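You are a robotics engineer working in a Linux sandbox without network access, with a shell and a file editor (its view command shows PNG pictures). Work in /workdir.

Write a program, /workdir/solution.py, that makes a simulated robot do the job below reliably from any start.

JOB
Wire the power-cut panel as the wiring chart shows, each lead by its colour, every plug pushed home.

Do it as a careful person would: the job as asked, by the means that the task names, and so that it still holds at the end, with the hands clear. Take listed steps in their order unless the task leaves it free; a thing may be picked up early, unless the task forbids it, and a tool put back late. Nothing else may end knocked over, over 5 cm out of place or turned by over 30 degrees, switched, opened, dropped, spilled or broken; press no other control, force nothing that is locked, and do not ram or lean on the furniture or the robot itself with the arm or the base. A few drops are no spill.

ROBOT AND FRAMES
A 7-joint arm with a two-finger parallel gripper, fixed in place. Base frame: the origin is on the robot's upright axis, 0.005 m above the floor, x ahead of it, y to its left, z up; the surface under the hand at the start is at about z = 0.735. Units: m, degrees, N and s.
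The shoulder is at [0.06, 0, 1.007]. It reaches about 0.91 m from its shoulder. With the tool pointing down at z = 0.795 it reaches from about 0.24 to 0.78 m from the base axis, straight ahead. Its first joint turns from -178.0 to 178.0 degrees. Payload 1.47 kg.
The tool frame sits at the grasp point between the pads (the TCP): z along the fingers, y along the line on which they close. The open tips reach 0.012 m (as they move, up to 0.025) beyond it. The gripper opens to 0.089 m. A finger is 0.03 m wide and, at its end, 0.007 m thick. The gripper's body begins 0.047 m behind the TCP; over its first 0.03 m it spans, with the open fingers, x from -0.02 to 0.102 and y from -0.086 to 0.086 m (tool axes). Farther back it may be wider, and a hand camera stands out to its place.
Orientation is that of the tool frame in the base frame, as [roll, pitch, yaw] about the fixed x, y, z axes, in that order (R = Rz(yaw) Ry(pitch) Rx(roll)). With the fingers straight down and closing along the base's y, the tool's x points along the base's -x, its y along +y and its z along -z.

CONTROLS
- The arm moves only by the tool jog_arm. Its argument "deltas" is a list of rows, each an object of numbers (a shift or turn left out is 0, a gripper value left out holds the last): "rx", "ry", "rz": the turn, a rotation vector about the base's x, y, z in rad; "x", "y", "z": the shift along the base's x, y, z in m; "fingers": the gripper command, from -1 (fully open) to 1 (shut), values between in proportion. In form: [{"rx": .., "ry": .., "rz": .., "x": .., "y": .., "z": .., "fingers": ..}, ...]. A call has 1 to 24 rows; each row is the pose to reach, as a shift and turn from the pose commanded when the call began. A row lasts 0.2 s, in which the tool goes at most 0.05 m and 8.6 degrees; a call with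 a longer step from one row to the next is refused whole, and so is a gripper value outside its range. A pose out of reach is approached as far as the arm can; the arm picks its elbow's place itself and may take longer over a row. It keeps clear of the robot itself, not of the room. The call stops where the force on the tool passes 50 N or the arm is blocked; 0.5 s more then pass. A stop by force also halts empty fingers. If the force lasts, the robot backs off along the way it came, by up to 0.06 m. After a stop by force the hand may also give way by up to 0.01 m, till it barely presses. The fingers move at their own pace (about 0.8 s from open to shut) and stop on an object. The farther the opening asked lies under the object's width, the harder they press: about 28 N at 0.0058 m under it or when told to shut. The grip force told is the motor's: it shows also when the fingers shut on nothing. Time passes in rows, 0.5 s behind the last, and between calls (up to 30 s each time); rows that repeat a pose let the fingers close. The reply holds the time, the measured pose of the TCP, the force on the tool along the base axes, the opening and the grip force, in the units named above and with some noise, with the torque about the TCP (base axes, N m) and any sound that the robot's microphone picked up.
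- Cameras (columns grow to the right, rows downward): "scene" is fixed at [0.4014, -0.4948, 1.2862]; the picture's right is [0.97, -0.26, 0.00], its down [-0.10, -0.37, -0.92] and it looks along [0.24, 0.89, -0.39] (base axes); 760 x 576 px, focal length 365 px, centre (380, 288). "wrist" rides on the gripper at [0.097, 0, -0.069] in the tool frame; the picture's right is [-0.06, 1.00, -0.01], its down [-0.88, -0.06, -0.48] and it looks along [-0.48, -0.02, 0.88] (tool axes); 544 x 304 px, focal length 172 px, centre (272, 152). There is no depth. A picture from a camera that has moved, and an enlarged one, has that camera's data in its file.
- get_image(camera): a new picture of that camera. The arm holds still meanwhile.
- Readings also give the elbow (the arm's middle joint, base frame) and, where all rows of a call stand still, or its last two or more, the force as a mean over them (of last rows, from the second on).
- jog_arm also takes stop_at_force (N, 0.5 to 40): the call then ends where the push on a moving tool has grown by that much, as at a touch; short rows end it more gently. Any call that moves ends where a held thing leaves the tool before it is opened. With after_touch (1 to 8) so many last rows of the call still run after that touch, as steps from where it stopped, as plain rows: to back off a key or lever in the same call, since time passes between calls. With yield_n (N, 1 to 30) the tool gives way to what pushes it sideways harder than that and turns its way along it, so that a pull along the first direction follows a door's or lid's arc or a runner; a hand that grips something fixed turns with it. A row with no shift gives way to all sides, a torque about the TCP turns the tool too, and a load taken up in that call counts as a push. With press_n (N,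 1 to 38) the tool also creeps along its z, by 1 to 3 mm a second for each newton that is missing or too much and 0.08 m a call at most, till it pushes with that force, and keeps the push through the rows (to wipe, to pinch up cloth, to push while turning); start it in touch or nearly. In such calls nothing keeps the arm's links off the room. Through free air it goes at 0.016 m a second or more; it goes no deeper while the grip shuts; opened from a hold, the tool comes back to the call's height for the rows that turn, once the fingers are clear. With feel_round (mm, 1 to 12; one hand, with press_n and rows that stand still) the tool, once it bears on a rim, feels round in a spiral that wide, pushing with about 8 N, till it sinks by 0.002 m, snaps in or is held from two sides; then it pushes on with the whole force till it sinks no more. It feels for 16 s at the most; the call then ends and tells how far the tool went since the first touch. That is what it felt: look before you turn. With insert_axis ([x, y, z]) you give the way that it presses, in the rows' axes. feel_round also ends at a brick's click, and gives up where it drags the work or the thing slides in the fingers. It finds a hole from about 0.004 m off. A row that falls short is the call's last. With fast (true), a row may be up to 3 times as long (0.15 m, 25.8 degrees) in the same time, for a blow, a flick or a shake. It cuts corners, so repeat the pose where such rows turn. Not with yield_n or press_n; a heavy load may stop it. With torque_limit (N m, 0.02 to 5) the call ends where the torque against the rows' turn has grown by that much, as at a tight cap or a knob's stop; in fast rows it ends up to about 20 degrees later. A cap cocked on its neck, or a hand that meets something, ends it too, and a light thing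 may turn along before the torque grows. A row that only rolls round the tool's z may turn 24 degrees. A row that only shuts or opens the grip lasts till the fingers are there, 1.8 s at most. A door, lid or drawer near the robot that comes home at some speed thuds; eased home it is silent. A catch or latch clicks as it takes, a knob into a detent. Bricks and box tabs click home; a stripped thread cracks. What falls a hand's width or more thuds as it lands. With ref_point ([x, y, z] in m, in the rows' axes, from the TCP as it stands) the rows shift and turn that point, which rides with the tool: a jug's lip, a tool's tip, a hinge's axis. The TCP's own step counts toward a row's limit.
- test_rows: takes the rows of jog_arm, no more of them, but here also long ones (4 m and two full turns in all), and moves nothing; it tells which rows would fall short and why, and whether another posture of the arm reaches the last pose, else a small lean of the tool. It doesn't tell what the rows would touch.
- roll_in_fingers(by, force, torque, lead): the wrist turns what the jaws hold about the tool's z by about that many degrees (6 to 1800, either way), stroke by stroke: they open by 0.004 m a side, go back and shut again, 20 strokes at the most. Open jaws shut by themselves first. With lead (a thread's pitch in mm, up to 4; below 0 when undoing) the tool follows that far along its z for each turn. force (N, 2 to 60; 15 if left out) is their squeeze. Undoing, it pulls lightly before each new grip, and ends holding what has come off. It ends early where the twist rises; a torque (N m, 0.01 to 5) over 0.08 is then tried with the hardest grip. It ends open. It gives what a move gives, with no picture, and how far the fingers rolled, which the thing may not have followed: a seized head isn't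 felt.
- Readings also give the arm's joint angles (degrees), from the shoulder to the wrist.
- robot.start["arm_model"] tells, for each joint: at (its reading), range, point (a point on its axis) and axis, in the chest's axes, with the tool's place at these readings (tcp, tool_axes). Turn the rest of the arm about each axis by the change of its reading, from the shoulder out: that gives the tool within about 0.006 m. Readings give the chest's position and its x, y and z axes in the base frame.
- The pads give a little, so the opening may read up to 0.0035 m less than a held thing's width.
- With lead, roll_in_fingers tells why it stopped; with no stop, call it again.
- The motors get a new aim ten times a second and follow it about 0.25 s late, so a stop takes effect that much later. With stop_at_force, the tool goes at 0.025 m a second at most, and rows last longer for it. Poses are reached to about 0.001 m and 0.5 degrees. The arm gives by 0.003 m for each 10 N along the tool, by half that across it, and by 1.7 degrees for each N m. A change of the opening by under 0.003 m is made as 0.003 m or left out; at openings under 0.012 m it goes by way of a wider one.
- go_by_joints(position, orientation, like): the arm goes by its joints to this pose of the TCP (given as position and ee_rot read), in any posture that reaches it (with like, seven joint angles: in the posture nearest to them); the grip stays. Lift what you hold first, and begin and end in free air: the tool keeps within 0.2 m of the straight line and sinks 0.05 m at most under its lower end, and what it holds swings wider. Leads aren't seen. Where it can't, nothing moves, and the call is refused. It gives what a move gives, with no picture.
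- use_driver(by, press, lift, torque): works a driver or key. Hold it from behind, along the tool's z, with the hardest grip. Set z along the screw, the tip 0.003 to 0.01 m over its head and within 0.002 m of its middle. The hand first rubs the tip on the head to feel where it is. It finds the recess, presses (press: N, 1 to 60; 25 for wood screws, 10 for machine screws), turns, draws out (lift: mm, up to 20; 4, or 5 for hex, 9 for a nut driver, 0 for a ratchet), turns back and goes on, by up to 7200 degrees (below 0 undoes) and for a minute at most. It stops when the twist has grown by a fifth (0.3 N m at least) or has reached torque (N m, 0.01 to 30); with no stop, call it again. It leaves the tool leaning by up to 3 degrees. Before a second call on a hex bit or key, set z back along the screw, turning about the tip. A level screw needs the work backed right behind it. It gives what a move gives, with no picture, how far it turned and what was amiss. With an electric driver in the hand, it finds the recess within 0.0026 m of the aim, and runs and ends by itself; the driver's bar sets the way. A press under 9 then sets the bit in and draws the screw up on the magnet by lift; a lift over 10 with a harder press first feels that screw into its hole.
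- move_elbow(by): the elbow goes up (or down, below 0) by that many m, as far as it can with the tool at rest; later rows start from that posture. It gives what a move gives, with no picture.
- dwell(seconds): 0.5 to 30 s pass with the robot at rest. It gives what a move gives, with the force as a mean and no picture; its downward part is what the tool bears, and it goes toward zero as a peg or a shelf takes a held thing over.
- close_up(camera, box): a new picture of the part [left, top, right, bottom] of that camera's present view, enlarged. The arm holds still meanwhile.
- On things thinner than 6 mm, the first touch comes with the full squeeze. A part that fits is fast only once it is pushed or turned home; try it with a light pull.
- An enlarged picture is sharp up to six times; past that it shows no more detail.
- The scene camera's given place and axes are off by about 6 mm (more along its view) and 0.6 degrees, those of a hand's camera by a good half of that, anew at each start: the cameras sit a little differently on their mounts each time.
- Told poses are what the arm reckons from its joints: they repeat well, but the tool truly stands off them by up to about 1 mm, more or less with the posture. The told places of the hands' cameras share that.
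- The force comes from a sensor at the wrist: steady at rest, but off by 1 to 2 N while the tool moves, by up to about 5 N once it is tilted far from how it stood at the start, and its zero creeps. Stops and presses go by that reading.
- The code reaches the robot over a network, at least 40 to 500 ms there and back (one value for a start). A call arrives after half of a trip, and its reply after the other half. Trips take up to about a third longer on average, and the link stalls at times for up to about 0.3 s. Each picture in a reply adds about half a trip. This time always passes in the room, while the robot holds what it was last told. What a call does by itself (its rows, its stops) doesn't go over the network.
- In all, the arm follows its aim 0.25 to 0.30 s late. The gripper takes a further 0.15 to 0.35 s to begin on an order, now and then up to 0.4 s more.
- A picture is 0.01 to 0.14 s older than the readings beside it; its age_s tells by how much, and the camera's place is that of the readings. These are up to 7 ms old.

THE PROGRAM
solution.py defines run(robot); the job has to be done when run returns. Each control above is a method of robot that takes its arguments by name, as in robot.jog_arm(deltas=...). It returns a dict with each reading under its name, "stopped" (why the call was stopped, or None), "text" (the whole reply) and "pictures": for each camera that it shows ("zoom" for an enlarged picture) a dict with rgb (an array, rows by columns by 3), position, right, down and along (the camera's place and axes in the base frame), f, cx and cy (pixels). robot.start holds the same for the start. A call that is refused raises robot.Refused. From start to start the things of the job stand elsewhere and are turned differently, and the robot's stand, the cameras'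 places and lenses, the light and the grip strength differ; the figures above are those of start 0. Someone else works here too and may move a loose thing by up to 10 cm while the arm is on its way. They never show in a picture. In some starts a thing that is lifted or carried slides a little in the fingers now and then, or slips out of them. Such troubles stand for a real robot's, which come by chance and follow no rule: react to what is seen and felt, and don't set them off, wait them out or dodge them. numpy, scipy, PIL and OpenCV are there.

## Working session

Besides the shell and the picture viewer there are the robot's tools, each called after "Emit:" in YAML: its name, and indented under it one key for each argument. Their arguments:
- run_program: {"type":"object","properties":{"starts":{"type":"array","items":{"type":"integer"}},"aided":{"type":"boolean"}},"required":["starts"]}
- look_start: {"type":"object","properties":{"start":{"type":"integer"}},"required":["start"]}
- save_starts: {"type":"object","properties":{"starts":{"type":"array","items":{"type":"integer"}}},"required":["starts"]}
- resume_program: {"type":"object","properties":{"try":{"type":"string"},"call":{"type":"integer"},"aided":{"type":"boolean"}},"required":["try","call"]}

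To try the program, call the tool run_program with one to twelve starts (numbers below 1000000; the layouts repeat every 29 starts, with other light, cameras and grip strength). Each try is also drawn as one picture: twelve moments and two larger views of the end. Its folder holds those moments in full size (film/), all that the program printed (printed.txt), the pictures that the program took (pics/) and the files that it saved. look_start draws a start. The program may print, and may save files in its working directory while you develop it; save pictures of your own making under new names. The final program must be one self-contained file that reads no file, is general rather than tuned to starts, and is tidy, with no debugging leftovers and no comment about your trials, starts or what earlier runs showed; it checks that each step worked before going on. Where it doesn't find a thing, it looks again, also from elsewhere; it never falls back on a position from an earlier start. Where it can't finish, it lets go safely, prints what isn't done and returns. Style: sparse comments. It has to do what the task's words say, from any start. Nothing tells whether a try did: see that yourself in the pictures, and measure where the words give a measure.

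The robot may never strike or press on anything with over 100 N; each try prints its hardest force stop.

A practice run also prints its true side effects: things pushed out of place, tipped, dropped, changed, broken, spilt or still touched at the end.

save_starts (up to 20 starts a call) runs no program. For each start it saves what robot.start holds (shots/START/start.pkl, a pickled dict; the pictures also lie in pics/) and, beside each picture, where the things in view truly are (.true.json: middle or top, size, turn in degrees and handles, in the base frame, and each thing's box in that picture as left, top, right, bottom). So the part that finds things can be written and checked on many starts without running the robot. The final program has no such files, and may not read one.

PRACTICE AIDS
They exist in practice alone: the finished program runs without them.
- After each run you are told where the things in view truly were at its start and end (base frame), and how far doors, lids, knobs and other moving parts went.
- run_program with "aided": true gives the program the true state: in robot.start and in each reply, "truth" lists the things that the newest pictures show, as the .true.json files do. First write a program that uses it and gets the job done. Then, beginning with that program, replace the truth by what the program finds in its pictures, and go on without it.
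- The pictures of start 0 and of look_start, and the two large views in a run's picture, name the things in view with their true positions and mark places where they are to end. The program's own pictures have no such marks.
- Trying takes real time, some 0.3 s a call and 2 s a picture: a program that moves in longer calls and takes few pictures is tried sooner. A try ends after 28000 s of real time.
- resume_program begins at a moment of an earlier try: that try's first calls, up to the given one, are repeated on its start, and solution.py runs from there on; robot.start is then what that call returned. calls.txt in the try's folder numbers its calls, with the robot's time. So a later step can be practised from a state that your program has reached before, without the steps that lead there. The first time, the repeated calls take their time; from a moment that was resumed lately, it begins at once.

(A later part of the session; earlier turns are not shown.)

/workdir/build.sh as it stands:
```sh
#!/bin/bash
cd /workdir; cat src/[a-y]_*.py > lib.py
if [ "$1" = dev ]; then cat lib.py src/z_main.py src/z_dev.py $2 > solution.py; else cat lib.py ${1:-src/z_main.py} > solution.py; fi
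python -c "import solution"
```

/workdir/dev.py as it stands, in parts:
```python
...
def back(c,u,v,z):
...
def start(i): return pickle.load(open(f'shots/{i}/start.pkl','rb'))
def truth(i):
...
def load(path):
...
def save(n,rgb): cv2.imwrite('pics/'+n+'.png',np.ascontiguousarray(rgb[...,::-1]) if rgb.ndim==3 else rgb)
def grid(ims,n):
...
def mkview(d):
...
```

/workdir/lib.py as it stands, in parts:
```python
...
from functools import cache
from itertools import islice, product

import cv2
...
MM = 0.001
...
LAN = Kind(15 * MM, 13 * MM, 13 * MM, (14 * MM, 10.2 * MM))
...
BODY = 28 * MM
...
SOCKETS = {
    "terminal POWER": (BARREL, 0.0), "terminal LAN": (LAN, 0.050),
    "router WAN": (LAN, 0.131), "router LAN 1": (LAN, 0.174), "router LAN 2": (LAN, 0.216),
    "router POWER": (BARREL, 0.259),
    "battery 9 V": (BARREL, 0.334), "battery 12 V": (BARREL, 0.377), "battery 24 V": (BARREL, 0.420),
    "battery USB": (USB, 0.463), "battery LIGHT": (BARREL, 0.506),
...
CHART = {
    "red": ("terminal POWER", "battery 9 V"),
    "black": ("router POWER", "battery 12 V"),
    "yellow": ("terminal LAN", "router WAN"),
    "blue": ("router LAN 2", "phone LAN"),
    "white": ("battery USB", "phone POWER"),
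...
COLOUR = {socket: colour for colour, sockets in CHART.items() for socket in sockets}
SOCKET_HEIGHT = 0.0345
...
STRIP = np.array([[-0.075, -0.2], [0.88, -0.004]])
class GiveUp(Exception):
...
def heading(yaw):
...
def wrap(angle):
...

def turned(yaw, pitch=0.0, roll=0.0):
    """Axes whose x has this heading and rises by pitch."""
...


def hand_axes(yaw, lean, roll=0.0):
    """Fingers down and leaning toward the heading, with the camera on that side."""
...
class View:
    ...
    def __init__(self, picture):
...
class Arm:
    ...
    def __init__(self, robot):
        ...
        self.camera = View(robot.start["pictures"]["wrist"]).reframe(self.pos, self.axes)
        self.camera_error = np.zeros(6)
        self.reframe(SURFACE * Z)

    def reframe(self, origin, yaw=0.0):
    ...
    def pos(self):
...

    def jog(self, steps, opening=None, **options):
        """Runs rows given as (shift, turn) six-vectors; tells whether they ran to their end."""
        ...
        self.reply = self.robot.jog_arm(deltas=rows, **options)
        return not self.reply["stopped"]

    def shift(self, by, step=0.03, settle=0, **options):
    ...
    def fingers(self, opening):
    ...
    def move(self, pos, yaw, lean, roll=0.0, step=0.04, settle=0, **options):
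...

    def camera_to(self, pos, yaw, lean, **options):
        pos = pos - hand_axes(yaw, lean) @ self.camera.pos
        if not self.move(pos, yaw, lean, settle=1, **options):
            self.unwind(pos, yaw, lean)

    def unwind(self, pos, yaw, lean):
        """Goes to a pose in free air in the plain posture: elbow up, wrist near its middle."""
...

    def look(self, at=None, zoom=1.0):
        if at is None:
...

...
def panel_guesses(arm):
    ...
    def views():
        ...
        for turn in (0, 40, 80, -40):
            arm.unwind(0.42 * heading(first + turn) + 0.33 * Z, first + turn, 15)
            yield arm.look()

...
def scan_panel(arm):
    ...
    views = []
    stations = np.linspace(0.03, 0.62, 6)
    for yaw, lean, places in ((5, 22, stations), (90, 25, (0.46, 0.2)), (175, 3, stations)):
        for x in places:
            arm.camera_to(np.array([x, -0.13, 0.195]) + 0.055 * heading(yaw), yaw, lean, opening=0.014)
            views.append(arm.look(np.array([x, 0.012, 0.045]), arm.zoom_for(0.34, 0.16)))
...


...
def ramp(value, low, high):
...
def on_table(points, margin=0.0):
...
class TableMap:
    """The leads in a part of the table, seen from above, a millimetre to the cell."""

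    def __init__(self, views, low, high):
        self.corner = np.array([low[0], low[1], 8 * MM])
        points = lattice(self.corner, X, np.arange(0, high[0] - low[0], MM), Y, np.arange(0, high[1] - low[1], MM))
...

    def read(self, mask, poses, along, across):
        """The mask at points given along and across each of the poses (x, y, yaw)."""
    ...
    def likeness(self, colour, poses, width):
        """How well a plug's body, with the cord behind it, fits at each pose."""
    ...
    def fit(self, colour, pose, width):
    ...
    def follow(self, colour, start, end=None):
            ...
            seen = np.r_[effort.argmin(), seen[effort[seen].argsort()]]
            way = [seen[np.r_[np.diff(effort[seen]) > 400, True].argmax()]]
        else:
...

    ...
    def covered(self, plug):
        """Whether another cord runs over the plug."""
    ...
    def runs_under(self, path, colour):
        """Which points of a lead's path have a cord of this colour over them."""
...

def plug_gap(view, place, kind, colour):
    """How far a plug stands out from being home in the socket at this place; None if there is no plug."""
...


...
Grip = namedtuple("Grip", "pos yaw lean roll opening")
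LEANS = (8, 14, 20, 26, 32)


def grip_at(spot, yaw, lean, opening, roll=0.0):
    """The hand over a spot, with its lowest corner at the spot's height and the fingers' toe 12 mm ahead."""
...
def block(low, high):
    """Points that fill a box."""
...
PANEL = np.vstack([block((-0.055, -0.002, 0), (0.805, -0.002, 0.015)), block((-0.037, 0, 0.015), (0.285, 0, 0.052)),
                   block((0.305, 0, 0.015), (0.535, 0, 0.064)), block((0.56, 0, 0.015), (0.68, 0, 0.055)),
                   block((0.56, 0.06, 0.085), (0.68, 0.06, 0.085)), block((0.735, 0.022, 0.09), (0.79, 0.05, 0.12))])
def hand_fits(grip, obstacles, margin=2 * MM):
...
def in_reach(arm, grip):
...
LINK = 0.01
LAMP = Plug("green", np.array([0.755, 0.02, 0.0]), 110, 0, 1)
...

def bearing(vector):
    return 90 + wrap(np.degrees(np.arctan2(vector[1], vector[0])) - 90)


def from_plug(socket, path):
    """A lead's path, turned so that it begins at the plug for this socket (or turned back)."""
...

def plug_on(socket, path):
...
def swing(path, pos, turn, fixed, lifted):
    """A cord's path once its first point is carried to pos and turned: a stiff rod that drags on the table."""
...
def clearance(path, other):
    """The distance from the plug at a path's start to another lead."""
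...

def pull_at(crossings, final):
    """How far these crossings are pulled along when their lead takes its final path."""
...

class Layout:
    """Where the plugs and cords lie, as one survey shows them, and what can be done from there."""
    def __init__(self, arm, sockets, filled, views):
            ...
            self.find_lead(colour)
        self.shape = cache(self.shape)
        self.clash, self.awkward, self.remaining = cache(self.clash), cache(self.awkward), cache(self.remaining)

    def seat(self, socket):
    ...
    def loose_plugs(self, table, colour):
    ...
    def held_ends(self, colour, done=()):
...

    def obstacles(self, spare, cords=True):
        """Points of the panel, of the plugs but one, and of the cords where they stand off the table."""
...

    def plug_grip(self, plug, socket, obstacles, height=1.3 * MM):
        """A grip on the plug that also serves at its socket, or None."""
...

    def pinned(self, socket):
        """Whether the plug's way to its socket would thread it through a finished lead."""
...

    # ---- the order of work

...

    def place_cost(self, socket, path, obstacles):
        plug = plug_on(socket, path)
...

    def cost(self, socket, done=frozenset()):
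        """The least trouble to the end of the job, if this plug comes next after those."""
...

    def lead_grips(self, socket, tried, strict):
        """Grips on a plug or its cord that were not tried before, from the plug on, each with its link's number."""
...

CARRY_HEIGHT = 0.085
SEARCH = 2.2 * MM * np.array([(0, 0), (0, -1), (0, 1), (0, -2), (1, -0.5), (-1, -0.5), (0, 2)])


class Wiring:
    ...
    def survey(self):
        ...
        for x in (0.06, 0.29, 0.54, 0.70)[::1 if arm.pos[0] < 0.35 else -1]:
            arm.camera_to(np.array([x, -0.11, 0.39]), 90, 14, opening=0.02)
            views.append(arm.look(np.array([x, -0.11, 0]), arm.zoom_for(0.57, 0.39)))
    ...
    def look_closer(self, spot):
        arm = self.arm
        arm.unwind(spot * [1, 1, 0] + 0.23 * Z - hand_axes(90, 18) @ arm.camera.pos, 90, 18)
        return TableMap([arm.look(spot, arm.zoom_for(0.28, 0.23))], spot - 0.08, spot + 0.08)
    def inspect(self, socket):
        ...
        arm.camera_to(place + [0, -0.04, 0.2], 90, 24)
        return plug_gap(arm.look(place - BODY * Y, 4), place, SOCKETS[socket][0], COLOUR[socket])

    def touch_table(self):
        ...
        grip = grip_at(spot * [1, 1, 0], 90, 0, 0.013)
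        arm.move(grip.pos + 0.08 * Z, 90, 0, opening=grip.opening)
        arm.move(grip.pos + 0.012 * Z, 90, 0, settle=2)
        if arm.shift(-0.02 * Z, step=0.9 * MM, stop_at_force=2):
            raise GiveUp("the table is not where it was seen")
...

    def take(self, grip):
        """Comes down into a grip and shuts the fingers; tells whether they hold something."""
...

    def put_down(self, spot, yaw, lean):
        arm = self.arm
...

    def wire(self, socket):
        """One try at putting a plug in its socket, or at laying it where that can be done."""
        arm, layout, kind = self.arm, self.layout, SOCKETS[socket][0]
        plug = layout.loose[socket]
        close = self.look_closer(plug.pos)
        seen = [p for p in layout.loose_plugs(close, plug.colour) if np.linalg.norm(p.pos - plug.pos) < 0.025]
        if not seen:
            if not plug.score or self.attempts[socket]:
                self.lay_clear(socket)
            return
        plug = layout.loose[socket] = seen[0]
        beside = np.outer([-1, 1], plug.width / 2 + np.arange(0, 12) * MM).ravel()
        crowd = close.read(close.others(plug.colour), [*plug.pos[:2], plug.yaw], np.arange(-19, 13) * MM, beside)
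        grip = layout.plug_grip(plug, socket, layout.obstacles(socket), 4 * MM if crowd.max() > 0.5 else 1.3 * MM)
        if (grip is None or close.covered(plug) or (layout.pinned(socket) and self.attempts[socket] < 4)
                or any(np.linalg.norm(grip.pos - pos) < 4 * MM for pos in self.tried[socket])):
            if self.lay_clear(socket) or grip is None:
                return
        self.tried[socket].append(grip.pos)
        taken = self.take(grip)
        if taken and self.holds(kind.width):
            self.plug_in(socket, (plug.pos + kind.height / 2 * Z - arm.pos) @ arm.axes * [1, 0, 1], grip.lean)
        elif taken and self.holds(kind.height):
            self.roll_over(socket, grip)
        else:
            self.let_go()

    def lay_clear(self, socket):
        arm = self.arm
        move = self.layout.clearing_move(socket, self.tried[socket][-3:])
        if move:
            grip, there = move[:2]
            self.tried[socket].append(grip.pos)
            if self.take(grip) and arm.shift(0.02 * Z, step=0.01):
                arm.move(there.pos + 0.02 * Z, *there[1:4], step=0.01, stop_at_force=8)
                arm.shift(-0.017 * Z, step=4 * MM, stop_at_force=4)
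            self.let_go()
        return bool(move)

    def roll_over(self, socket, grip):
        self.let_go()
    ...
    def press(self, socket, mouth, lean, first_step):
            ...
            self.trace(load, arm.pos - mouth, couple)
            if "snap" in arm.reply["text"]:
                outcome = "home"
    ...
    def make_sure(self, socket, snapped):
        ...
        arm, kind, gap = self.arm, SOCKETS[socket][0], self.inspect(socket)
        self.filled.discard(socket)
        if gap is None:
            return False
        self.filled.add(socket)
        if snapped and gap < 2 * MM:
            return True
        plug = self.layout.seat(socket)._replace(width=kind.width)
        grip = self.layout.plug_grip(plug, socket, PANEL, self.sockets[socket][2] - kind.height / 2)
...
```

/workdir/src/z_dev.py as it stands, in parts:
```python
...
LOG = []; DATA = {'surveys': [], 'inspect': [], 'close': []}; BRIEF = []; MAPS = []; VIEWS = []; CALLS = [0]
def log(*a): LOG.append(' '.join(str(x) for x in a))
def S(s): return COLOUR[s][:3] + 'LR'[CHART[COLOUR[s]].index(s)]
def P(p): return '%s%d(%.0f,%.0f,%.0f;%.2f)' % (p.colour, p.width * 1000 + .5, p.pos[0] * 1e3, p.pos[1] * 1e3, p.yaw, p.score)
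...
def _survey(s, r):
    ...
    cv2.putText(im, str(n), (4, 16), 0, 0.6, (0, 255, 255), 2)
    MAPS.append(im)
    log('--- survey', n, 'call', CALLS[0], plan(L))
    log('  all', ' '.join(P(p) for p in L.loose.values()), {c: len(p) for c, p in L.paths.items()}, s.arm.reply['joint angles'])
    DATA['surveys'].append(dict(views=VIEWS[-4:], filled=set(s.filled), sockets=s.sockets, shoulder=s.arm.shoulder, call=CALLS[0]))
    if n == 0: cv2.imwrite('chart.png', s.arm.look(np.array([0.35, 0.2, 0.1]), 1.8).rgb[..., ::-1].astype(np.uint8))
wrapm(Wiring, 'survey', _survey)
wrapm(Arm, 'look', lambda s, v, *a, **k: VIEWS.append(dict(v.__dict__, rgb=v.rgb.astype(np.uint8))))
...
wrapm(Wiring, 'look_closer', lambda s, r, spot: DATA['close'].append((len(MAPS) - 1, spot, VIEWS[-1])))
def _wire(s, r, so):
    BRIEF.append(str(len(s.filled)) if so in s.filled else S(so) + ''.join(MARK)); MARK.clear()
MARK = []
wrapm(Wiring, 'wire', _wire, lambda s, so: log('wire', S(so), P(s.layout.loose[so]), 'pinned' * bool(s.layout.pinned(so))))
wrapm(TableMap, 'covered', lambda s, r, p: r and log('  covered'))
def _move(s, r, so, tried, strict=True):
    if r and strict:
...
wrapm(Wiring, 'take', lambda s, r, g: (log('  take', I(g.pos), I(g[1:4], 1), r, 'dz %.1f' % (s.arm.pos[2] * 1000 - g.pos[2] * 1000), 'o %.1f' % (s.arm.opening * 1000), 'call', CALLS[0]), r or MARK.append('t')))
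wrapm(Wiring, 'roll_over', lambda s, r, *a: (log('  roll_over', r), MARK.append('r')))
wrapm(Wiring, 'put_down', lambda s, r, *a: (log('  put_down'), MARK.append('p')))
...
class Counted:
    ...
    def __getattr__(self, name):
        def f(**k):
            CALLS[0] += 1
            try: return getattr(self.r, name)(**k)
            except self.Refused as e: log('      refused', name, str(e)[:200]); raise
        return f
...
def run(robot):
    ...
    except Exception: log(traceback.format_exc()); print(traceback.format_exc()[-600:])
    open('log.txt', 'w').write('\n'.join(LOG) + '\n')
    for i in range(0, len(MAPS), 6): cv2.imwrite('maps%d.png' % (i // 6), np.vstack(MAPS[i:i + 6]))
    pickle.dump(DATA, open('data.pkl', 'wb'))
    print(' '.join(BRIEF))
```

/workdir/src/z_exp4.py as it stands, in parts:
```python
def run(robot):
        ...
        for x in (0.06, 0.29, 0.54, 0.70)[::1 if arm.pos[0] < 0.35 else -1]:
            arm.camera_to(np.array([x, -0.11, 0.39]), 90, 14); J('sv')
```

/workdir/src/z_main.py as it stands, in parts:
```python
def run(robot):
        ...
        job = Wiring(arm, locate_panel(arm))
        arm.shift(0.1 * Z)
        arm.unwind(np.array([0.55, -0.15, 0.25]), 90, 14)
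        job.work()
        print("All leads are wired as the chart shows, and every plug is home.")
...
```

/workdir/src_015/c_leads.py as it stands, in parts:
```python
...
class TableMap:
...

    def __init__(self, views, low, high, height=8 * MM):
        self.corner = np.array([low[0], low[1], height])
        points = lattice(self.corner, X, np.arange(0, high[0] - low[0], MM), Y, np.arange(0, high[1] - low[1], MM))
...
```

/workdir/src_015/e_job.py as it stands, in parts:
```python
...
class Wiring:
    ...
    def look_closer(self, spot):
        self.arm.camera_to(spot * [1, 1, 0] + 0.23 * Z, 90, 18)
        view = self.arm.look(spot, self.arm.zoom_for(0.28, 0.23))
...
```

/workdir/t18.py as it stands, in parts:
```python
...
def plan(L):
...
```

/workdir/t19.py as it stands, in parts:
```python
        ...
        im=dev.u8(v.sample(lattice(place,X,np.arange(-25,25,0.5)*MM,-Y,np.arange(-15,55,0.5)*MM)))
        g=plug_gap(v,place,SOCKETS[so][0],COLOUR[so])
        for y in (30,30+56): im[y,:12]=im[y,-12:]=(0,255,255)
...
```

Emit:
run_program:
  starts: [10]
  aided: true

```text
start 10: the program ran to its end; ended at 111 s after 39 calls; force stops 0; side effects: none; picture: runs/019_start10/film.png
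truly, at the start (base frame, m): red lead middle [0.354, 0.335, 0.742]; red plug middle [0.121, 0.466, 0.745], turned 61.0 degrees; red plug middle [0.586, 0.204, 0.745], turned -119.0 degrees; black lead middle [0.399, 0.421, 0.742]; black plug middle [0.288, 0.536, 0.745], turned 44.0 degrees; black plug middle [0.511, 0.316, 0.745], turned -155.0 degrees; yellow lead middle [0.265, 0.451, 0.742]; yellow plug middle [0.121, 0.496, 0.746], turned 74.0 degrees; yellow plug middle [0.393, 0.37, 0.746], turned -134.0 degrees; blue lead middle [0.478, 0.23, 0.742]; blue plug middle [0.257, 0.431, 0.746], turned 15.0 degrees; blue plug middle [0.755, 0.077, 0.746], turned -119.0 degrees; white lead middle [0.731, 0.121, 0.742]; white plug middle [0.636, 0.203, 0.744], turned 23.0 degrees; white plug middle [0.859, 0.097, 0.745], turned -101.0 degrees; green lead middle [0.728, 0.221, 0.743]
truly, at the end (base frame, m): red lead middle [0.354, 0.335, 0.742]; red plug middle [0.121, 0.466, 0.745], turned 61.0 degrees; red plug middle [0.586, 0.204, 0.745], turned -119.0 degrees; black lead middle [0.399, 0.421, 0.742]; black plug middle [0.288, 0.536, 0.745], turned 44.0 degrees; black plug middle [0.511, 0.316, 0.745], turned -155.0 degrees; yellow lead middle [0.265, 0.451, 0.742]; yellow plug middle [0.121, 0.496, 0.746], turned 74.0 degrees; yellow plug middle [0.393, 0.37, 0.746], turned -134.0 degrees; blue lead middle [0.478, 0.23, 0.742]; blue plug middle [0.257, 0.431, 0.746], turned 15.0 degrees; blue plug middle [0.755, 0.077, 0.746], turned -119.0 degrees; white lead middle [0.731, 0.121, 0.742]; white plug middle [0.636, 0.203, 0.744], turned 23.0 degrees; white plug middle [0.859, 0.097, 0.745], turned -101.0 degrees; green lead middle [0.728, 0.221, 0.743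]
u [ 550. -149.  250.] [-23.  10.  41. 107.   3.  54. -42.]
closer [ 117. -242.  136.] [106. -30. -38. 161. -44.  32.  48.]
hover [ 122. -173.  110.] [162. -15. -93. 136. -22.  45. -34.]
down [ 122. -175.   70.] [ 175.  -21. -107.  138.  -32.   40.  -27.]
there [  70. -173.   71.] [175. -66. -91. 130. -71.  74.  17.]
up [  69. -174.  200.] [172. -60. -74. 123. -56.  86.  12.]
sv [  55. -184.  300.] [157. -46. -56. 125. -49.  79.  58.]
sv [ 286. -184.  300.] [133. -67. -54. 127. -58.  90.  33.]
sv [ 534. -183.  301.] [128. -73. -64. 103. -67.  96.   2.]
sv [ 695. -185.  301.] [140. -71. -73.  70. -72.  99. -21.]
closer [ 117. -242.  135.] [106. -30. -38. 161. -44.  32.  48.]
unw [ 122. -173.  169.] [ 98.  -6. -29. 133.  -4.  53. -48.]
hover [ 122. -175.  110.] [ 97.   0. -29. 138.   0.  42. -51.]
down [ 122. -174.   70.] [ 96.   7. -27. 139.   6.  35. -55.]
there [ -18. -174.   71.] [110.  15. -24. 129.  10.  38.  -5.]
up [ -18. -174.  201.] [109.   1. -24. 120.   0.  59.   2.]
sv [  55. -183.  300.] [105. -22. -21. 129. -16.  60.  34.]
sv [ 285. -184.  301.] [ 95. -34. -41. 132. -24.  62.   8.]
sv [ 535. -184.  300.] [111. -28. -83. 108. -22.  65. -24.]
sv [ 695. -184.  301.] [ 140.  -43. -110.   72.  -32.   78.  -35.]
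closer [ 399. -248.  135.] [ 38. -16. -15. 155.  13.  26. -45.]
hover [ 404. -179.  111.] [  45.    7.  -15.  130.    3.   44. -119.]
down [ 404. -181.   69.] [  45.   12.  -14.  132.    4.   37. -120.]
there [ 544. -180.   71.] [  34.   24.  -17.  114.   10.   44. -137.]
up [ 543. -181.  200.] [  34.   13.  -18.  106.    4.   62. -133.]
sv [ 695. -183.  300.] [ 24.  28. -31.  73.  27.  76. -66.]
sv [ 535. -183.  300.] [ 42.   0. -28. 108.  10.  62. -47.]
sv [ 286. -184.  301.] [ 53. -25.  -8. 133.  -0.  58. -12.]
sv [  55. -184.  300.] [ 62. -21.  16. 129.   1.  58.  20.]
closer [ 400. -248.  135.] [ 39. -16. -15. 155.  14.  26. -46.]
unw [ 404. -180.  171.] [-51.  47.  96. 122. -50.  73. -80.]
hover [ 404. -180.  109.] [-47.  49.  87. 126. -56.  66. -78.]
down [ 404. -180.   70.] [-44.  50.  81. 127. -60.  61. -76.]
there [ 544. -180.   69.] [-43.  56.  74. 110. -61.  66. -92.]
up [ 544. -180.  200.] [-48.  48.  86. 103. -49.  79. -98.]
sv [ 695. -184.  300.] [-40.  44.  71.  73. -33.  78. -34.]
sv [ 534. -184.  301.] [-69.  28.  97. 108. -23.  65. -24.]
sv [ 285. -184.  300.] [-85.  34. 139. 131. -24.  63.   8.]
sv [  55. -184.  301.] [-68.  23. 153. 128. -19.  61.  35.]
```

```bash
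cd /workdir && sed -n '/survey 7 /,/survey 8 /p' runs/018_start3/log.txt | grep -v '^  all' | cut -c1-100; ls runs/018_start3/pics | grep png | sort -n | awk -F_ '$1>235 && $1<325' | tr '\n' ' '
```

```text
--- survey 7 call 229 redL:1.5 greL whiL:0.6 whiR bluR blaL:1.5
wire redL red12(107,-162,212;0.82) 
  take [113 -160 31] [211 8 0] True dz 0.6 o 12.2 call 235
    push [ 2.  -3.2 -0.2] [ 0.2 -0.1  0.1] 0.01 False 8.2
    push [ 4.6 -0.5 -0.4] [ 0.3  0.1 -0.1] 0.02 False 8.1
    push [ 5.8  0.5 -0.3] [ 0.3 -4.9  0.2] 0.01 False 8.0
    push [ 6.   0.7 -0. ] [ -1.1 -10.2   0. ] 0.01 False 7.6
    push [ 6.1  0.6 -0.2] [  0.7 -16.5   2.9] 0.03 False 7.9
  press missed 17 N lean 8.5
    push [ 1.5 -4.7 -1.5] [-0.2  0.1 -0.1] -0.00 False 8.0
    push [ 3.4 -1.7 -2. ] [-0.4 -0.1  0.1] 0.01 False 8.0
    push [ 4.2  0.5 -1.7] [-0.  -1.3  0. ] 0.00 False 7.9
    push [ 4.6  0.5 -1.7] [-1.3 -9.2  1.3] -0.05 False 7.9
    push [ 4.7  0.5 -1.7] [ -0.9 -10.2   1.2] 0.00 False 7.8
    push [ 4.7  0.5 -1.6] [ -0.8 -14.2   0.6] -0.01 False 7.7
  press missed 14 N lean 8.0
    push [ 1.9 -3.1  2.1] [0.1 0.1 0. ] -0.01 False 8.1
    push [4.4 0.1 3. ] [-0.  -0.  -0.2] 0.01 False 8.1
    push [5.3 0.3 2.2] [-0.4 -4.4  0.4] 0.00 False 8.1
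    push [5.6 0.6 2.7] [-1.3 -9.2  0.1] 0.06 False 7.6
    push [5.6 0.6 2.6] [ -0.  -16.3   2.6] 0.07 False 7.6
  press missed 16 N lean 8.2
    push [ 3.6 -4.  -4. ] [ 0.7 -0.   0.1] 0.00 False 7.8
    push [ 5.3 -0.4 -3.9] [ 0.6 -0.   0.2] 0.02 False 8.3
    push [ 5.8  0.6 -4.1] [-0.  -1.9  0.5] -0.05 False 8.2
    push [ 7.   0.4 -3.6] [-0.1 -6.9  1.6] -0.05 False 7.7
    push [ 7.2  0.5 -3.8] [ -1.4 -10.4   0.8] -0.06 False 7.7
    push [ 7.2  0.7 -3.7] [ -0.9 -16.    2.3] -0.10 False 7.4
  press missed 16 N lean 8.2
    push [ 6.2  0.5 -1.1] [-0.1  0.1  0.2] -0.07 False 7.9
    push [ 6.8  0.7 -1.1] [-0.8 -4.2 -0.5] -0.04 False 7.5
    push [ 6.8  0.7 -1. ] [-0.9 -4.3 -0.3] -0.02 False 7.6
    push [ 6.8  0.8 -1. ] [-1.5 -8.5  0.3] -0.00 False 7.3
    push [ 6.7  0.8 -1. ] [  0.  -16.1   1.5] -0.03 False 7.2
  press missed 16 N lean 7.4
    push [ 2.5 -3.6 -1.4] [ 0.2  0.1 -0.1] -0.01 False 8.0
    push [ 4.7 -0.2 -1. ] [-0.   0.  -0.3] 0.04 False 7.9
    push [ 5.6  0.5 -0.9] [-1.  -4.3 -0.6] -0.03 False 8.1
    push [ 5.6  0.5 -0.8] [-0.3 -7.1  1. ] -0.01 False 8.0
    push [ 5.8  0.7 -0.9] [ -2.  -11.5   0.8] -0.07 False 7.8
    push [ 6.   0.8 -0.7] [ -2.8 -16.3   1.6] -0.08 False 7.5
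  press missed 16 N lean 8.1
    push [ 3.  -3.7  4.5] [-0.1  0.2  0. ] -0.03 False 8.2
    push [ 4.6 -1.   5. ] [-0.1  0.1  0.2] -0.04 False 8.1
    push [6.  0.7 5.2] [-0.6 -2.8  0.3] -0.02 False 8.0
    push [6.2 0.9 5.1] [-1.3 -8.1  0.5] 0.00 False 7.6
    push [6.1 1.  5.1] [  0.7 -14.3   3.2] 0.07 False 7.6
  press missed 14 N lean 8.1
      ! row 14: touch4 [-0 -106 32] [-0.1 -0.8  0. ]
  put_down
  inspect redL None
--- survey 8 call 314 blaL:2.9 greL whiL:0.6 whiR:0.3 redL bluR
241_zoom.png 243_zoom.png 245_zoom.png 247_zoom.png 249_zoom.png 261_zoom.png 263_zoom.png 266_zoom.png 268_zoom.png 270_zoom.png 281_wrist.png 
```

```bash
cd /workdir && cp -r src src_018 && python - <<'E'
import re
def sub(f,a,b):
    s=open(f).read(); assert s.count(a)==1,(f,a,s.count(a)); open(f,'w').write(s.replace(a,b))
def cut(f,a,b,new):
    s=open(f).read(); i=s.index(a); j=s.index(b,i) if b else len(s); open(f,'w').write(s[:i]+new+s[j:])
open('ed.py','w').write('''def sub(f,a,b):
    s=open(f).read(); assert s.count(a)==1,(f,a,s.count(a)); open(f,'w').write(s.replace(a,b))
def cut(f,a,b,new):
    s=open(f).read(); i=s.index(a); j=s.index(b,i) if b else len(s); open(f,'w').write(s[:i]+new+s[j:])
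A,B,C,D,E,F,M,V=['src/%s.py'%n for n in 'a_base b_panel c_leads d_hand e_cords f_job z_main z_dev'.split()]
''')
from ed import *
cut(A,'    def camera_to','    def look(','''    def go_to(self, pos, yaw, lean, roll=0.0):
        """Goes to a pose in free air in the plain posture, with the elbow up."""
        axes, outward = self.frame @ hand_axes(yaw, lean, roll), bearing(pos - self.shoulder)
        posture = np.array([wrap(outward + bearing(self.frame[:, 0])), 0, 0, 110, 0, 50, outward - 90 - wrap(yaw - 90)])
        try:
            self.reply = self.robot.go_by_joints(
                position=(self.origin + self.frame @ pos).tolist(), like=posture.tolist(),
                orientation=Rotation.from_matrix(axes).as_euler("xyz", degrees=True).tolist())
        except self.robot.Refused:
            self.move(pos, yaw, lean, roll, settle=1)

    def camera_to(self, pos, yaw, lean):
        self.go_to(pos - hand_axes(yaw, lean) @ self.camera.pos, yaw, lean)

''')
cut(E,'def bearing','def from_plug','')
sub(A,'def turned(','''def bearing(vector):
    return 90 + wrap(np.degrees(np.arctan2(vector[1], vector[0])) - 90)


def turned(''')
s=open(B).read().replace('arm.unwind','arm.go_to').replace(', yaw, lean, opening=0.014)',', yaw, lean)').replace("    stations = np.linspace(0.03, 0.62, 6)\n","    stations = np.linspace(0.03, 0.62, 6)\n    arm.fingers(0.014)\n");open(B,'w').write(s)
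sub(C,'def __init__(self, views, low, high):\n        self.corner = np.array([low[0], low[1], 8 * MM])','def __init__(self, views, low, high, height=8 * MM):\n        self.corner = np.array([low[0], low[1], height])')
cut(C,'def plug_gap',None,'''def plug_gap(view, socket, place):
    """How far the socket's plug stands out from being home; None if no plug is seen there."""
    kind = SOCKETS[socket][0]
    top = TableMap([view], place - [0.05, 0.065, 0], place + [0.05, 0.01, 0], place[2] + kind.height / 2)
    poses = np.array([(place[0] + x * MM, -y * MM, yaw) for x in range(-4, 5) for y in range(13, 27) for yaw in (82, 90, 98)])
    plug = top.fit(COLOUR[socket], poses[top.likeness(COLOUR[socket], poses, kind.width).argmax()], kind.width)
    print('%.1f/%.2f' % ((-plug.pos[1] - BODY / 2) * 1e3, plug.score), end=' ')
    return -plug.pos[1] - BODY / 2 - MM if plug.score > 0.45 else None


''')
E
cat src/[a-y]_*.py > lib.py; sed -i 's/g=plug_gap(v,place,SOCKETS\[so\]\[0\],COLOUR\[so\])/g=plug_gap(v,so,place)/' t19.py
python - <<'E'
import dev,pickle
from lib import *
for run in '018_start9 018_start16 018_start10 018_start3'.split():
    d=pickle.load(open(f'runs/{run}/data.pkl','rb'))['inspect']
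    for so,place,v in d: plug_gap(dev.mkview(v),so,place)
    print()
print('shifted 4mm')
d=pickle.load(open(f'runs/018_start16/data.pkl','rb'))['inspect']
for so,place,v in d[:11]:
    v=dev.mkview(v);v.pos=v.pos-4*MM*Y;plug_gap(v,so,place)
print()
import collections
print(collections.Counter((t['name'],round(1000*np.ptp(t['foot_top_z']))) for k in range(29) for t in dev.truth(k) if 'plug' in t['name']))
E
```

```text
1.7/0.83 0.5/0.87 0.7/0.87 0.5/0.86 0.5/0.52 1.0/0.87 1.5/0.70 1.5/0.87 1.5/0.83 1.5/0.90 1.0/0.91 
1.5/0.83 1.5/0.84 0.7/0.86 1.0/0.88 1.5/0.58 1.5/0.80 0.7/0.70 1.7/0.85 0.5/0.80 1.5/0.84 0.5/0.84 1.5/0.69 1.5/0.86 0.5/0.86 0.5/0.85 2.0/0.50 1.0/0.84 0.7/0.72 1.5/0.85 0.5/0.78 1.0/0.88 0.5/0.82 
1.5/0.77 2.0/0.81 1.5/0.83 1.5/0.80 1.5/0.66 1.5/0.87 2.5/0.61 2.5/0.89 2.5/0.79 2.5/0.89 1.5/0.91 1.0/0.81 2.0/0.78 2.0/0.84 2.0/0.82 1.5/0.62 1.5/0.88 2.8/0.61 3.0/0.89 2.5/0.75 2.5/0.89 2.5/0.87 1.5/0.79 1.5/0.82 1.5/0.85 1.5/0.81 1.5/0.61 1.5/0.86 2.0/0.60 2.8/0.88 2.0/0.80 3.0/0.89 1.5/0.88 1.5/0.77 2.5/0.81 1.5/0.85 1.5/0.79 1.5/0.65 1.5/0.88 2.5/0.59 2.5/0.88 2.5/0.79 2.5/0.89 1.5/0.90 
3.8/0.01 
shifted 4mm
5.5/0.60 5.5/0.82 4.5/0.87 4.5/0.89 5.0/0.46 3.0/0.71 4.7/0.70 5.5/0.85 4.5/0.82 5.8/0.77 4.5/0.87 
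Counter({('yellow plug', 13): 54, ('black plug', 12): 53, ('red plug', 12): 52, ('blue plug', 13): 51, ('white plug', 10): 26, ('white plug', 12): 23, ('white plug', 13): 5, ('blue plug', 16): 3, ('black plug', 13): 3, ('blue plug', 15): 3, ('red plug', 13): 2, ('yellow plug', 14): 2, ('green plug', 12): 2, ('red plug', 14): 2, ('white plug', 14): 1, ('red plug', 18): 1, ('white plug', 11): 1, ('yellow plug', 16): 1, ('white plug', 17): 1, ('blue plug', 14): 1, ('black plug', 15): 1, ('yellow plug', 15): 1, ('white plug', 15): 1})
```

```bash
cd /workdir && python - <<'E'
from ed import *
cut(C,"    print('%.1f/%.2f'",None,'''    return -plug.pos[1] - BODY / 2 - 1.5 * MM if plug.score > 0.35 else None


''')
sub(C,"way = [seen[np.r_[np.diff(effort[seen]) > 400, True].argmax()]]","way = [seen[(np.arange(len(seen)) - 0.35 * effort[seen]).argmax()]]")

cut(E,'def pull_at','class Layout','''def detour(ends, other, crossings):
    """The extra cord that a lead between two ends needs, on the first one's side, to loop round another lead.

    Each crossing, given by its number on the other lead, slides along that as far as the pull takes it.
    """
    spans = cdist(other, ends)
    extra, worst = spans.sum(1) - np.linalg.norm(ends[0] - ends[1]), 0
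    for i in crossings:
        while extra[max(i - 2, 0):i + 3].min() < extra[i]:
            i = max(i - 2, 0) + extra[max(i - 2, 0):i + 3].argmin()
        if spans[i, 0] < spans[i, 1]:
            worst = max(worst, extra[i])
    return worst


''')
sub(E,"        self.shape = cache(self.shape)\n","        self.shape, self.on_top = cache(self.shape), cache(self.on_top)\n")
cut(E,'    def obstacles(','    def plug_grip','''    def obstacles(self, spare):
        """Points of the panel and of the plugs but one."""
        parts = [PANEL] + [self.sockets[socket] + block((-0.008, -0.034, 0), (0.008, 0, 0.007)) for socket in self.filled]
        for socket, plug in self.loose.items():
            if socket != spare:
                half = plug.width / 2
                parts.append(plug.pos + block((-0.014, -half, 0.012), (0.018, half, 0.012)) @ turned(plug.yaw).T)
        return np.vstack(parts)

    def arches(self):
        """Points of the cords where they hang down from the sockets."""
        arches = [self.path(socket)[2:10] for socket in self.filled]
        return np.vstack([PANEL[:0]] + [arch + np.outer(np.linspace(SOCKET_HEIGHT, 0.02, len(arch)), Z) for arch in arches])

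''')
cut(E,'    def pinned(','    # ---- the order','''    def on_top(self, colour, other):
        """Whether a lead crosses another, and lies over it wherever it does."""
        path = self.paths[colour]
        return cdist(path, self.paths[other]).min() < LINK / 2 and not self.table.runs_under(path, other).any()

    def wrapping(self, socket, under, other):
        """How badly the lead, running under another at these points, would be wrapped round it once plugged in."""
        ends = [self.seat(end) for end in CHART[COLOUR[socket]]] + [LAMP]
        tails = from_plug(socket, np.array([end.pos - 0.035 * Y for end in ends[:2]]))
        return ramp(detour(tails, other, np.flatnonzero((cdist(other, under) < 0.8 * LINK).any(1))), 0.025, 0.06)

    def pinned(self, socket):
        path = self.path(socket)
        return max((self.wrapping(socket, path[self.table.runs_under(path, colour)], self.paths[colour])
                    for colour in CHART if colour != COLOUR[socket] and any(self.held_ends(colour))), default=0)

''')
cut(E,'    def place_cost','    def cost(','''    def place_cost(self, socket, path, obstacles, doubt=0.0):
        plug = plug_on(socket, path)
        overhang = np.maximum(STRIP[0] - plug.pos[:2], plug.pos[0] - STRIP[1, 0]).max()
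        return (self.plug_grip(plug, socket, obstacles) is None) + 3 * ramp(overhang, -0.025 - doubt, 0.015)

    def tangle_cost(self, socket, path, colour, done=()):
        """How much another lead, with these plugs put in, hinders taking the plug at the path's start."""
        other, held = self.shape(colour, done), sum(self.held_ends(colour, done))
        near = ramp(clearance(path, other), 0.035, 0.01)
        if not done and self.on_top(COLOUR[socket], colour):
            return 0.4 * near
        return (0.4, 0.9, 1.2)[held] * near + (0.3, 2, 2)[held] * self.wrapping(socket, path, other)

    def awkward(self, socket, own):
        return self.place_cost(socket, from_plug(socket, self.shape(COLOUR[socket], own)), PANEL)

    def clash(self, socket, own, colour, done):
        return self.tangle_cost(socket, from_plug(socket, self.shape(COLOUR[socket], own)), colour, done)

''')
cut(E,'    def lead_grips',None,'''    def lead_grips(self, socket, tried):
        """A grip on the plug and on each link of its cord where there is one: its risk, the link's number, the grip."""
        plug, path, table = self.loose[socket], self.path(socket), self.table
        others, obstacles, arches = table.others(plug.colour), self.obstacles(socket), self.arches()
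        for link in [0, *range(4, len(path) - (12 if any(self.held_ends(plug.colour)) else 5))]:
            if link == 0:
                spot, yaw, opening = plug.pos + 2 * MM * Z, plug.yaw, plug.width + 6 * MM
                tilts = ((0, 0), (14, 0), (0, 14), (0, -14), (28, 0)) if plug.score else ()
            else:
                spot, yaw, opening = path[link] + 0.5 * MM * Z, bearing(path[link - 1] - path[link + 1]), 0.013
                tilts = ((0, 0), (14, 0), (28, 0)) if on_table(spot, -4 * MM) else ()
            crowd = table.read(others, [*spot[:2], yaw], np.arange(-17, 18, 2) * MM, np.arange(-13, 14, 2) * MM)[0] > 0.45
            options = []
            for (lean, roll), turn in product(tilts, (0, 180)):
                grip = grip_at(spot + 3 * MM * heading(yaw + turn), yaw + turn, lean, opening, roll)
                if in_reach(self.arm, grip) and hand_fits(grip, obstacles):
                    risk = 0.03 * link + 0.01 * (lean + 2 * abs(roll)) + 0.0005 * abs(grip.yaw - 90)
                    risk += 0.5 * crowd.any() + 1.5 * crowd[:, 5:9].any() + 0.7 * (not hand_fits(grip, arches))
                    risk += 0.6 * sum(np.linalg.norm(grip.pos - pos) < 0.015 for pos in tried)
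                    options.append((risk, link, grip))
            if options:
                yield min(options, key=itemgetter(0))

    def clearing_moves(self, socket, link, grip):
        """Where the hand can take a grip on the lead, with the trouble that is left then."""
        colour, path, obstacles, arches = COLOUR[socket], self.path(socket), self.obstacles(socket), self.arches()
        fixed, everything = any(self.held_ends(colour)), np.vstack([obstacles, arches])
        standing = obstacles[obstacles[:, 2] > 0.014]
        for way, distance, turn in product(range(0, 360, 30), (0.03, 0.06, 0.1, 0.15), (0, 35, -35)):
            shift = distance * heading(way)
            sweep = [grip._replace(pos=grip.pos + part * shift, yaw=grip.yaw + part * turn) for part in (0.25, 0.5, 0.75, 1)]
            there = sweep[-1]._replace(opening=RELEASE)
            taut = fixed and np.linalg.norm(path[link] + shift - path[-3]) > (len(path) - link - 5) * LINK
            if (taut or not on_table(there.pos, 0.01) or abs(there.yaw - 90) > 180 or not in_reach(self.arm, there)
                    or not hand_fits(there, obstacles) or not all(hand_fits(pose, standing) for pose in sweep)):
                continue
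            front = (path[:link + 1] - path[link]) @ turned(turn).T + path[link] + shift
            if link > 7:
                front = swing(path[link::-1], front[-1], turn, False, 0.08)[::-1]
            laid = np.vstack([front, swing(path[link:], front[-1], turn, fixed, 0.08)[1:]])
            pushed = max(0, shift @ (path[0] - path[link]))
            cost = 2 * distance + 0.003 * abs(turn) + 300 * pushed + (np.diff(laid, 2, axis=0) ** 2).sum() / 2 / LINK ** 2
            cost += 0.7 * (not all(hand_fits(pose, arches) for pose in sweep)) + 2 * (laid[:-4, 1].max() > 0)
            cost += 2 * (not fixed and not on_table(laid[-1], 0.015))
            # A cord that is held at its other end springs part of the way back.
            for result in (laid, laid + (0.35 if fixed else 0.1) * (path - laid)):
                cost += self.place_cost(socket, result, everything, 0.01 + 0.002 * link)
                cost += 0.25 * (ramp(result[0, 1], -0.08, -0.04) + ramp(abs(plug_on(socket, result).yaw - 90), 90, 160))
                cost += 0.6 * sum(self.tangle_cost(socket, result, other) for other in CHART if other != colour)
            yield cost, there, laid

    def best_clearing(self, socket, tried):
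        """The best way to make the plug easier to take: its cost, the grip, and where to take that."""
        links, moves = [], [(np.inf, None, None, None)]
        for risk, link, grip in sorted(self.lead_grips(socket, tried), key=itemgetter(0)):
            if len(links) < 5 and all(abs(link - other) > 3 for other in links):
                links.append(link)
                moves += [(risk + cost, grip, *rest) for cost, *rest in self.clearing_moves(socket, link, grip)]
        return min(moves, key=itemgetter(0))


''')
sub(A,'from itertools import islice, product\n','from itertools import product\nfrom operator import itemgetter\n')
sub(D,'LEANS = (8, 14, 20, 26, 32)\n','LEANS = (8, 14, 20, 26, 32)\nRELEASE = 0.024\n')

sub(F,"arm.camera_to(np.array([x, -0.11, 0.39]), 90, 14, opening=0.02)","arm.camera_to(np.array([x, -0.11, 0.39]), 90, 14)")
sub(F,"arm.unwind(spot * [1, 1, 0] + 0.23 * Z - hand_axes(90, 18) @ arm.camera.pos, 90, 18)","arm.camera_to(spot * [1, 1, 0] + 0.23 * Z, 90, 18)")
sub(F,"place, SOCKETS[socket][0], COLOUR[socket])","socket, place)")
sub(F,"        arm.move(grip.pos + 0.08 * Z, 90, 0, opening=grip.opening)\n        arm.move(grip.pos + 0.012 * Z, 90, 0, settle=2)\n","        arm.go_to(grip.pos + HOVER * Z, 90, 0)\n        arm.move(grip.pos + 0.012 * Z, 90, 0, step=0.025, settle=2, opening=grip.opening)\n")
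sub(F,"CARRY_HEIGHT = 0.085\n","CARRY_HEIGHT = 0.085\nHOVER = 0.13\n")
cut(F,'    def take(','    def put_down','''    def close_on(self, grip):
        arm = self.arm
        arm.move(grip.pos, *grip[1:4], step=3 * MM, stop_at_force=5)
        if arm.pos[2] > grip.pos[2] + 4 * MM:
            return False
        arm.fingers(0)
        return arm.opening > 1.5 * MM

    def take(self, grip):
        """Comes down into a grip and shuts the fingers; tells whether they hold something."""
        arm = self.arm
        arm.go_to(grip.pos + HOVER * Z, *grip[1:4])
        above = arm.move(grip.pos + 0.045 * Z, *grip[1:4], step=0.025, settle=2, opening=grip.opening)
        return above and self.close_on(grip)

    def take_narrowly(self, grip, width):
        """Takes a plug anew, coming down so close along its sides that no cord is caught with it."""
        arm = self.arm
        arm.fingers(RELEASE)
        arm.shift(0.02 * Z, step=0.01)
        arm.fingers(width + 3 * MM)
        return self.close_on(grip)

    def holds(self, width, leeway=0.6 * MM):
        return abs(self.arm.opening - width) < leeway

    def let_go(self):
        """Opens the fingers and rises; a cord that catches on them is given slack till it drops off."""
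        arm = self.arm
        arm.fingers(RELEASE if arm.reply["grip_force"] > 5 else arm.opening)
        for turn in (0, 60, -60, 0):
            if (arm.shift(max(0.01, 0.1 - arm.pos[2]) * Z, step=0.01, stop_at_force=4)
                    and arm.shift(0.1 * Z, step=0.01, stop_at_force=4, opening=0.045)):
                return
            pull = bearing(arm.force)
            arm.shift(min(0, 0.085 - arm.pos[2]) * Z, step=0.01)
            arm.shift(0.03 * heading(pull + turn), step=0.01, stop_at_force=4, opening=0.013)
        raise GiveUp("the hand is caught in a cord")

''')
cut(F,'    def wire(','    def roll_over','''    def wire(self, socket):
        """One try at putting a plug in its socket, or at laying it where that can be done."""
        arm, layout, kind = self.arm, self.layout, SOCKETS[socket][0]
        plug = layout.loose[socket]
        close = self.look_closer(plug.pos)
        seen = [p for p in layout.loose_plugs(close, plug.colour) if np.linalg.norm(p.pos - plug.pos) < 0.025]
        if not seen:
            if not plug.score or self.attempts[socket]:
                self.lay_clear(socket)
            return
        plug = layout.loose[socket] = seen[0]
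        obstacles, height = layout.obstacles(socket), 4 * MM if close.crowded(plug) else 1.3 * MM
        free_grip = layout.plug_grip(plug, socket, np.vstack([obstacles, layout.arches()]), height)
        grip = free_grip or layout.plug_grip(plug, socket, obstacles, height)
        if grip is None:
            self.lay_clear(socket)
            return
        repeats = sum(np.linalg.norm(grip.pos - pos) < 8 * MM for pos in self.tried[socket])
        trouble = 1.5 * (free_grip is None) + 2 * repeats + 4 * max(close.covered(plug), layout.pinned(socket))
        if trouble > 0.5 and self.lay_clear(socket, trouble - 0.5 * max(0, self.attempts[socket] - 2)):
            return
        self.tried[socket].append(grip.pos)
        taken = self.take(grip)
        if taken and arm.opening > kind.width and not self.holds(kind.width):
            taken = self.take_narrowly(grip, kind.width)
        if taken and self.holds(kind.width, 1.2 * MM if repeats else 0.6 * MM):
            self.plug_in(socket, (plug.pos + kind.height / 2 * Z - arm.pos) @ arm.axes * [1, 0, 1], grip.lean)
        elif taken and self.holds(kind.height):
            self.roll_over(socket, grip)
        else:
            self.let_go()

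    def lay_clear(self, socket, worth=np.inf):
        """Moves the plug, or its cord, to a better place if that costs no more than it is worth."""
        arm = self.arm
        cost, grip, there, _ = self.layout.best_clearing(socket, self.tried[socket])
        if cost >= worth:
            return False
        self.tried[socket].append(grip.pos)
        if self.take(grip) and arm.shift(0.02 * Z, step=0.01, stop_at_force=8):
            arm.move(there.pos + 0.02 * Z, *there[1:4], step=0.01, stop_at_force=6)
            arm.shift(-0.017 * Z, step=4 * MM, stop_at_force=4)
        self.let_go()
        return True

''')
sub(F,'''        self.filled.discard(socket)
        if gap is None:
            return False
        self.filled.add(socket)
        if snapped and gap < 2 * MM:
            return True
''','''        if snapped and (not arm.popped if gap is None else gap < 2.5 * MM):
            return True
        if gap is None:
            self.filled.discard(socket)
            return False
        self.filled.add(socket)
''')
sub(A,"        self.camera_error = np.zeros(6)\n","        self.camera_error = np.zeros(6)\n        self.popped = False\n")
sub(A,"        return not self.reply[\"stopped\"]\n","        self.popped |= self.heard(\"pop\")\n        return not self.reply[\"stopped\"]\n")
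sub(A,"    def jog(self","""    def heard(self, sound):
        return any(line.startswith("heard") and sound in line for line in self.reply["text"].splitlines())

    def jog(self""")
sub(F,'if "snap" in arm.reply["text"]:','if arm.heard("snap"):')
sub(M,"        arm.shift(0.1 * Z)\n        arm.unwind(np.array([0.55, -0.15, 0.25]), 90, 14)\n","")

cut(V,'def _move(',"wrapm(Wiring, 'roll_over'",'''def _move(s, r, so, tried):
    if r[1]:
        cv2.polylines(MAPS[-1], [px(r[3][:12])], False, (255, 255, 255), 1); a, b = px(np.array([r[1].pos, r[2].pos])); cv2.arrowedLine(MAPS[-1], tuple(a.tolist()), tuple(b.tolist()), (0, 255, 0), 1)
        log('  clear %.1f to' % r[0], I(r[2].pos), '%.0f' % r[2].yaw, 'plug', I(r[3][0]))
    else: log('  clear: NONE')
wrapm(Layout, 'best_clearing', _move)
wrapm(Wiring, 'lay_clear', lambda s, r, so, w=0: MARK.append('~') if r else log('  not worth', w))
wrapm(Wiring, 'close_on', lambda s, r, g: (log('  take', I(g.pos), I(g[1:4], 1), r, 'dz %.1f' % (s.arm.pos[2] * 1000 - g.pos[2] * 1000), 'o %.1f' % (s.arm.opening * 1000), 'call', CALLS[0]), r or MARK.append('t')))
''')
sub(V,"'pinned' * bool(s.layout.pinned(so))","'pinned %.1f' % s.layout.pinned(so) * bool(s.layout.pinned(so))")
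sub(V,"    if n == 0: cv2.imwrite('chart.png', s.arm.look(np.array([0.35, 0.2, 0.1]), 1.8).rgb[..., ::-1].astype(np.uint8))\n","")
sub(V,"            try: return getattr(self.r, name)(**k)\n","""            try:
                r = getattr(self.r, name)(**k)
                q = r.get('joint angles') or [0] * 7
                if abs(q[2]) > 60 and not self.__dict__.get('odd'): log('      posture', name, CALLS[0], q)
                if q[3]: self.odd = abs(q[2]) > 60
                return r
""")
sub(V,"def log(*a): LOG.append(' '.join(str(x) for x in a))","def log(*a):\n    with open('log.txt', 'a') as f: print(*a, file=f)")
sub(V,"    open('log.txt', 'w').write('\\n'.join(LOG) + '\\n')\n","")
sub(V,"    for i in range(0, len(MAPS), 6): cv2.imwrite('maps%d.png' % (i // 6), np.vstack(MAPS[i:i + 6]))\n    pickle","    pickle")
sub(V,"def _wire(s, r, so):\n","def flush(): i = (len(MAPS) - 1) // 6; cv2.imwrite('maps%d.png' % i, np.vstack(MAPS[6 * i:]))\ndef _wire(s, r, so):\n    flush()\n")
sub(V,"    MAPS.append(im)\n","    MAPS.append(im); flush()\n")
E
./build.sh dev; grep -n unwind src/*.py | grep -v z_exp
cat > t20.py <<'E'
from t18 import *
for r in '018_start3 018_start9 018_start10 018_start16 017_start12 017_start14 017_start15 015_start6'.split():
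    L=layout(r,0);t1=time.time();print(r,plan(L),'%.1f'%(time.time()-t1))
ims=[]
for r,n,so in (('018_start16',8,'router LAN 2'),('018_start16',14,'router LAN 2'),('018_start16',15,'router LAN 2'),('018_start3',4,'battery 9 V'),('018_start3',5,'router POWER'),('018_start3',8,'router POWER'),('018_start3',15,'router POWER'),('018_start3',16,'router POWER'),('018_start10',4,'router WAN'),('018_start10',10,'router LAN 2'),('018_start10',12,'terminal POWER'),('015_start9',16,'router LAN 2')):
    L=layout(r,n);t=time.time();m=L.best_clearing(so,[]);im=draw(L)
    print(r,n,so,L.loose[so].score>0,'pinned %.1f'%L.pinned(so),'cost %.1f'%m[0],m[1] and (m[1].lean,m[1].roll),'%.1f'%(time.time()-t))
    if m[1]:
        cv2.polylines(im,[px(m[3])],False,(255,0,255),2);a,b=px(np.array([m[1].pos,m[2].pos]));cv2.arrowedLine(im,tuple(a.tolist()),tuple(b.tolist()),(255,255,255),1)
    x=int(np.clip(px(L.path(so))[10,0]-190,0,650));ims.append(im[:220,x:x+380])
dev.save('m1',dev.grid(ims,3))
E
python t20.py
```

```text
src/z_collect.py:12:    arm.unwind(np.array([0.55, -0.2, 0.2]), 90, 20)
018_start3 yelL yelR:1.1 greL whiR:1.1 whiL blaR bluL redR redL blaL:1.4 bluR 0.2
018_start9 yelR blaL:2.2 bluL yelL:0.4 blaR redL:1.3 redR:0.3 whiR:1.5 bluR:0.3 greL whiL 0.1
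018_start10 yelL yelR blaR blaL:1.3 redR whiR greL whiL:0.8 bluL:1.4 redL bluR 0.1
018_start16 greL:0.3 redR blaL yelL yelR:3.1 redL:0.5 whiL whiR:0.5 bluR bluL:0.5 blaR 0.1
017_start12 blaL yelL yelR:3.0 bluL:0.5 redL:0.4 redR blaR:1.1 whiL greL:2.4 whiR:1.0 bluR 0.1
017_start14 yelL redL yelR:0.8 blaR:1.1 redR whiR:1.1 greL whiL bluR:1.1 bluL:1.7 blaL:1.4 0.2
017_start15 yelL yelR:0.4 blaR:1.0 redR whiR greL:1.1 whiL redL blaL:1.4 bluL:1.1 bluR:0.3 0.1
015_start6 blaR redR yelL blaL yelR:1.3 redL:1.3 whiR greL whiL:0.4 bluL:2.2 bluR 0.1
018_start16 8 router LAN 2 True pinned 0.0 cost 4.1 (0, 0) 1.6
018_start16 14 router LAN 2 True pinned 0.0 cost 2.7 (0, 0) 2.0
018_start16 15 router LAN 2 False pinned 0.0 cost 1.4 (0, 0) 2.1
018_start3 4 battery 9 V True pinned 0.0 cost 0.4 (0, 0) 2.3
018_start3 5 router POWER False pinned 1.0 cost 4.1 (0, 0) 0.9
018_start3 8 router POWER False pinned 1.0 cost 3.8 (0, 0) 1.1
018_start3 15 router POWER True pinned 0.0 cost 2.5 (0, 0) 1.7
018_start3 16 router POWER True pinned 0.0 cost inf None 0.0
018_start10 4 router WAN True pinned 0.0 cost 1.3 (0, 0) 0.8
018_start10 10 router LAN 2 True pinned 0.0 cost 1.1 (0, 0) 2.5
018_start10 12 terminal POWER True pinned 0.0 cost 0.8 (0, 0) 1.2
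015_start9 16 router LAN 2 True pinned 1.0 cost 1.3 (0, 0) 1.9
```

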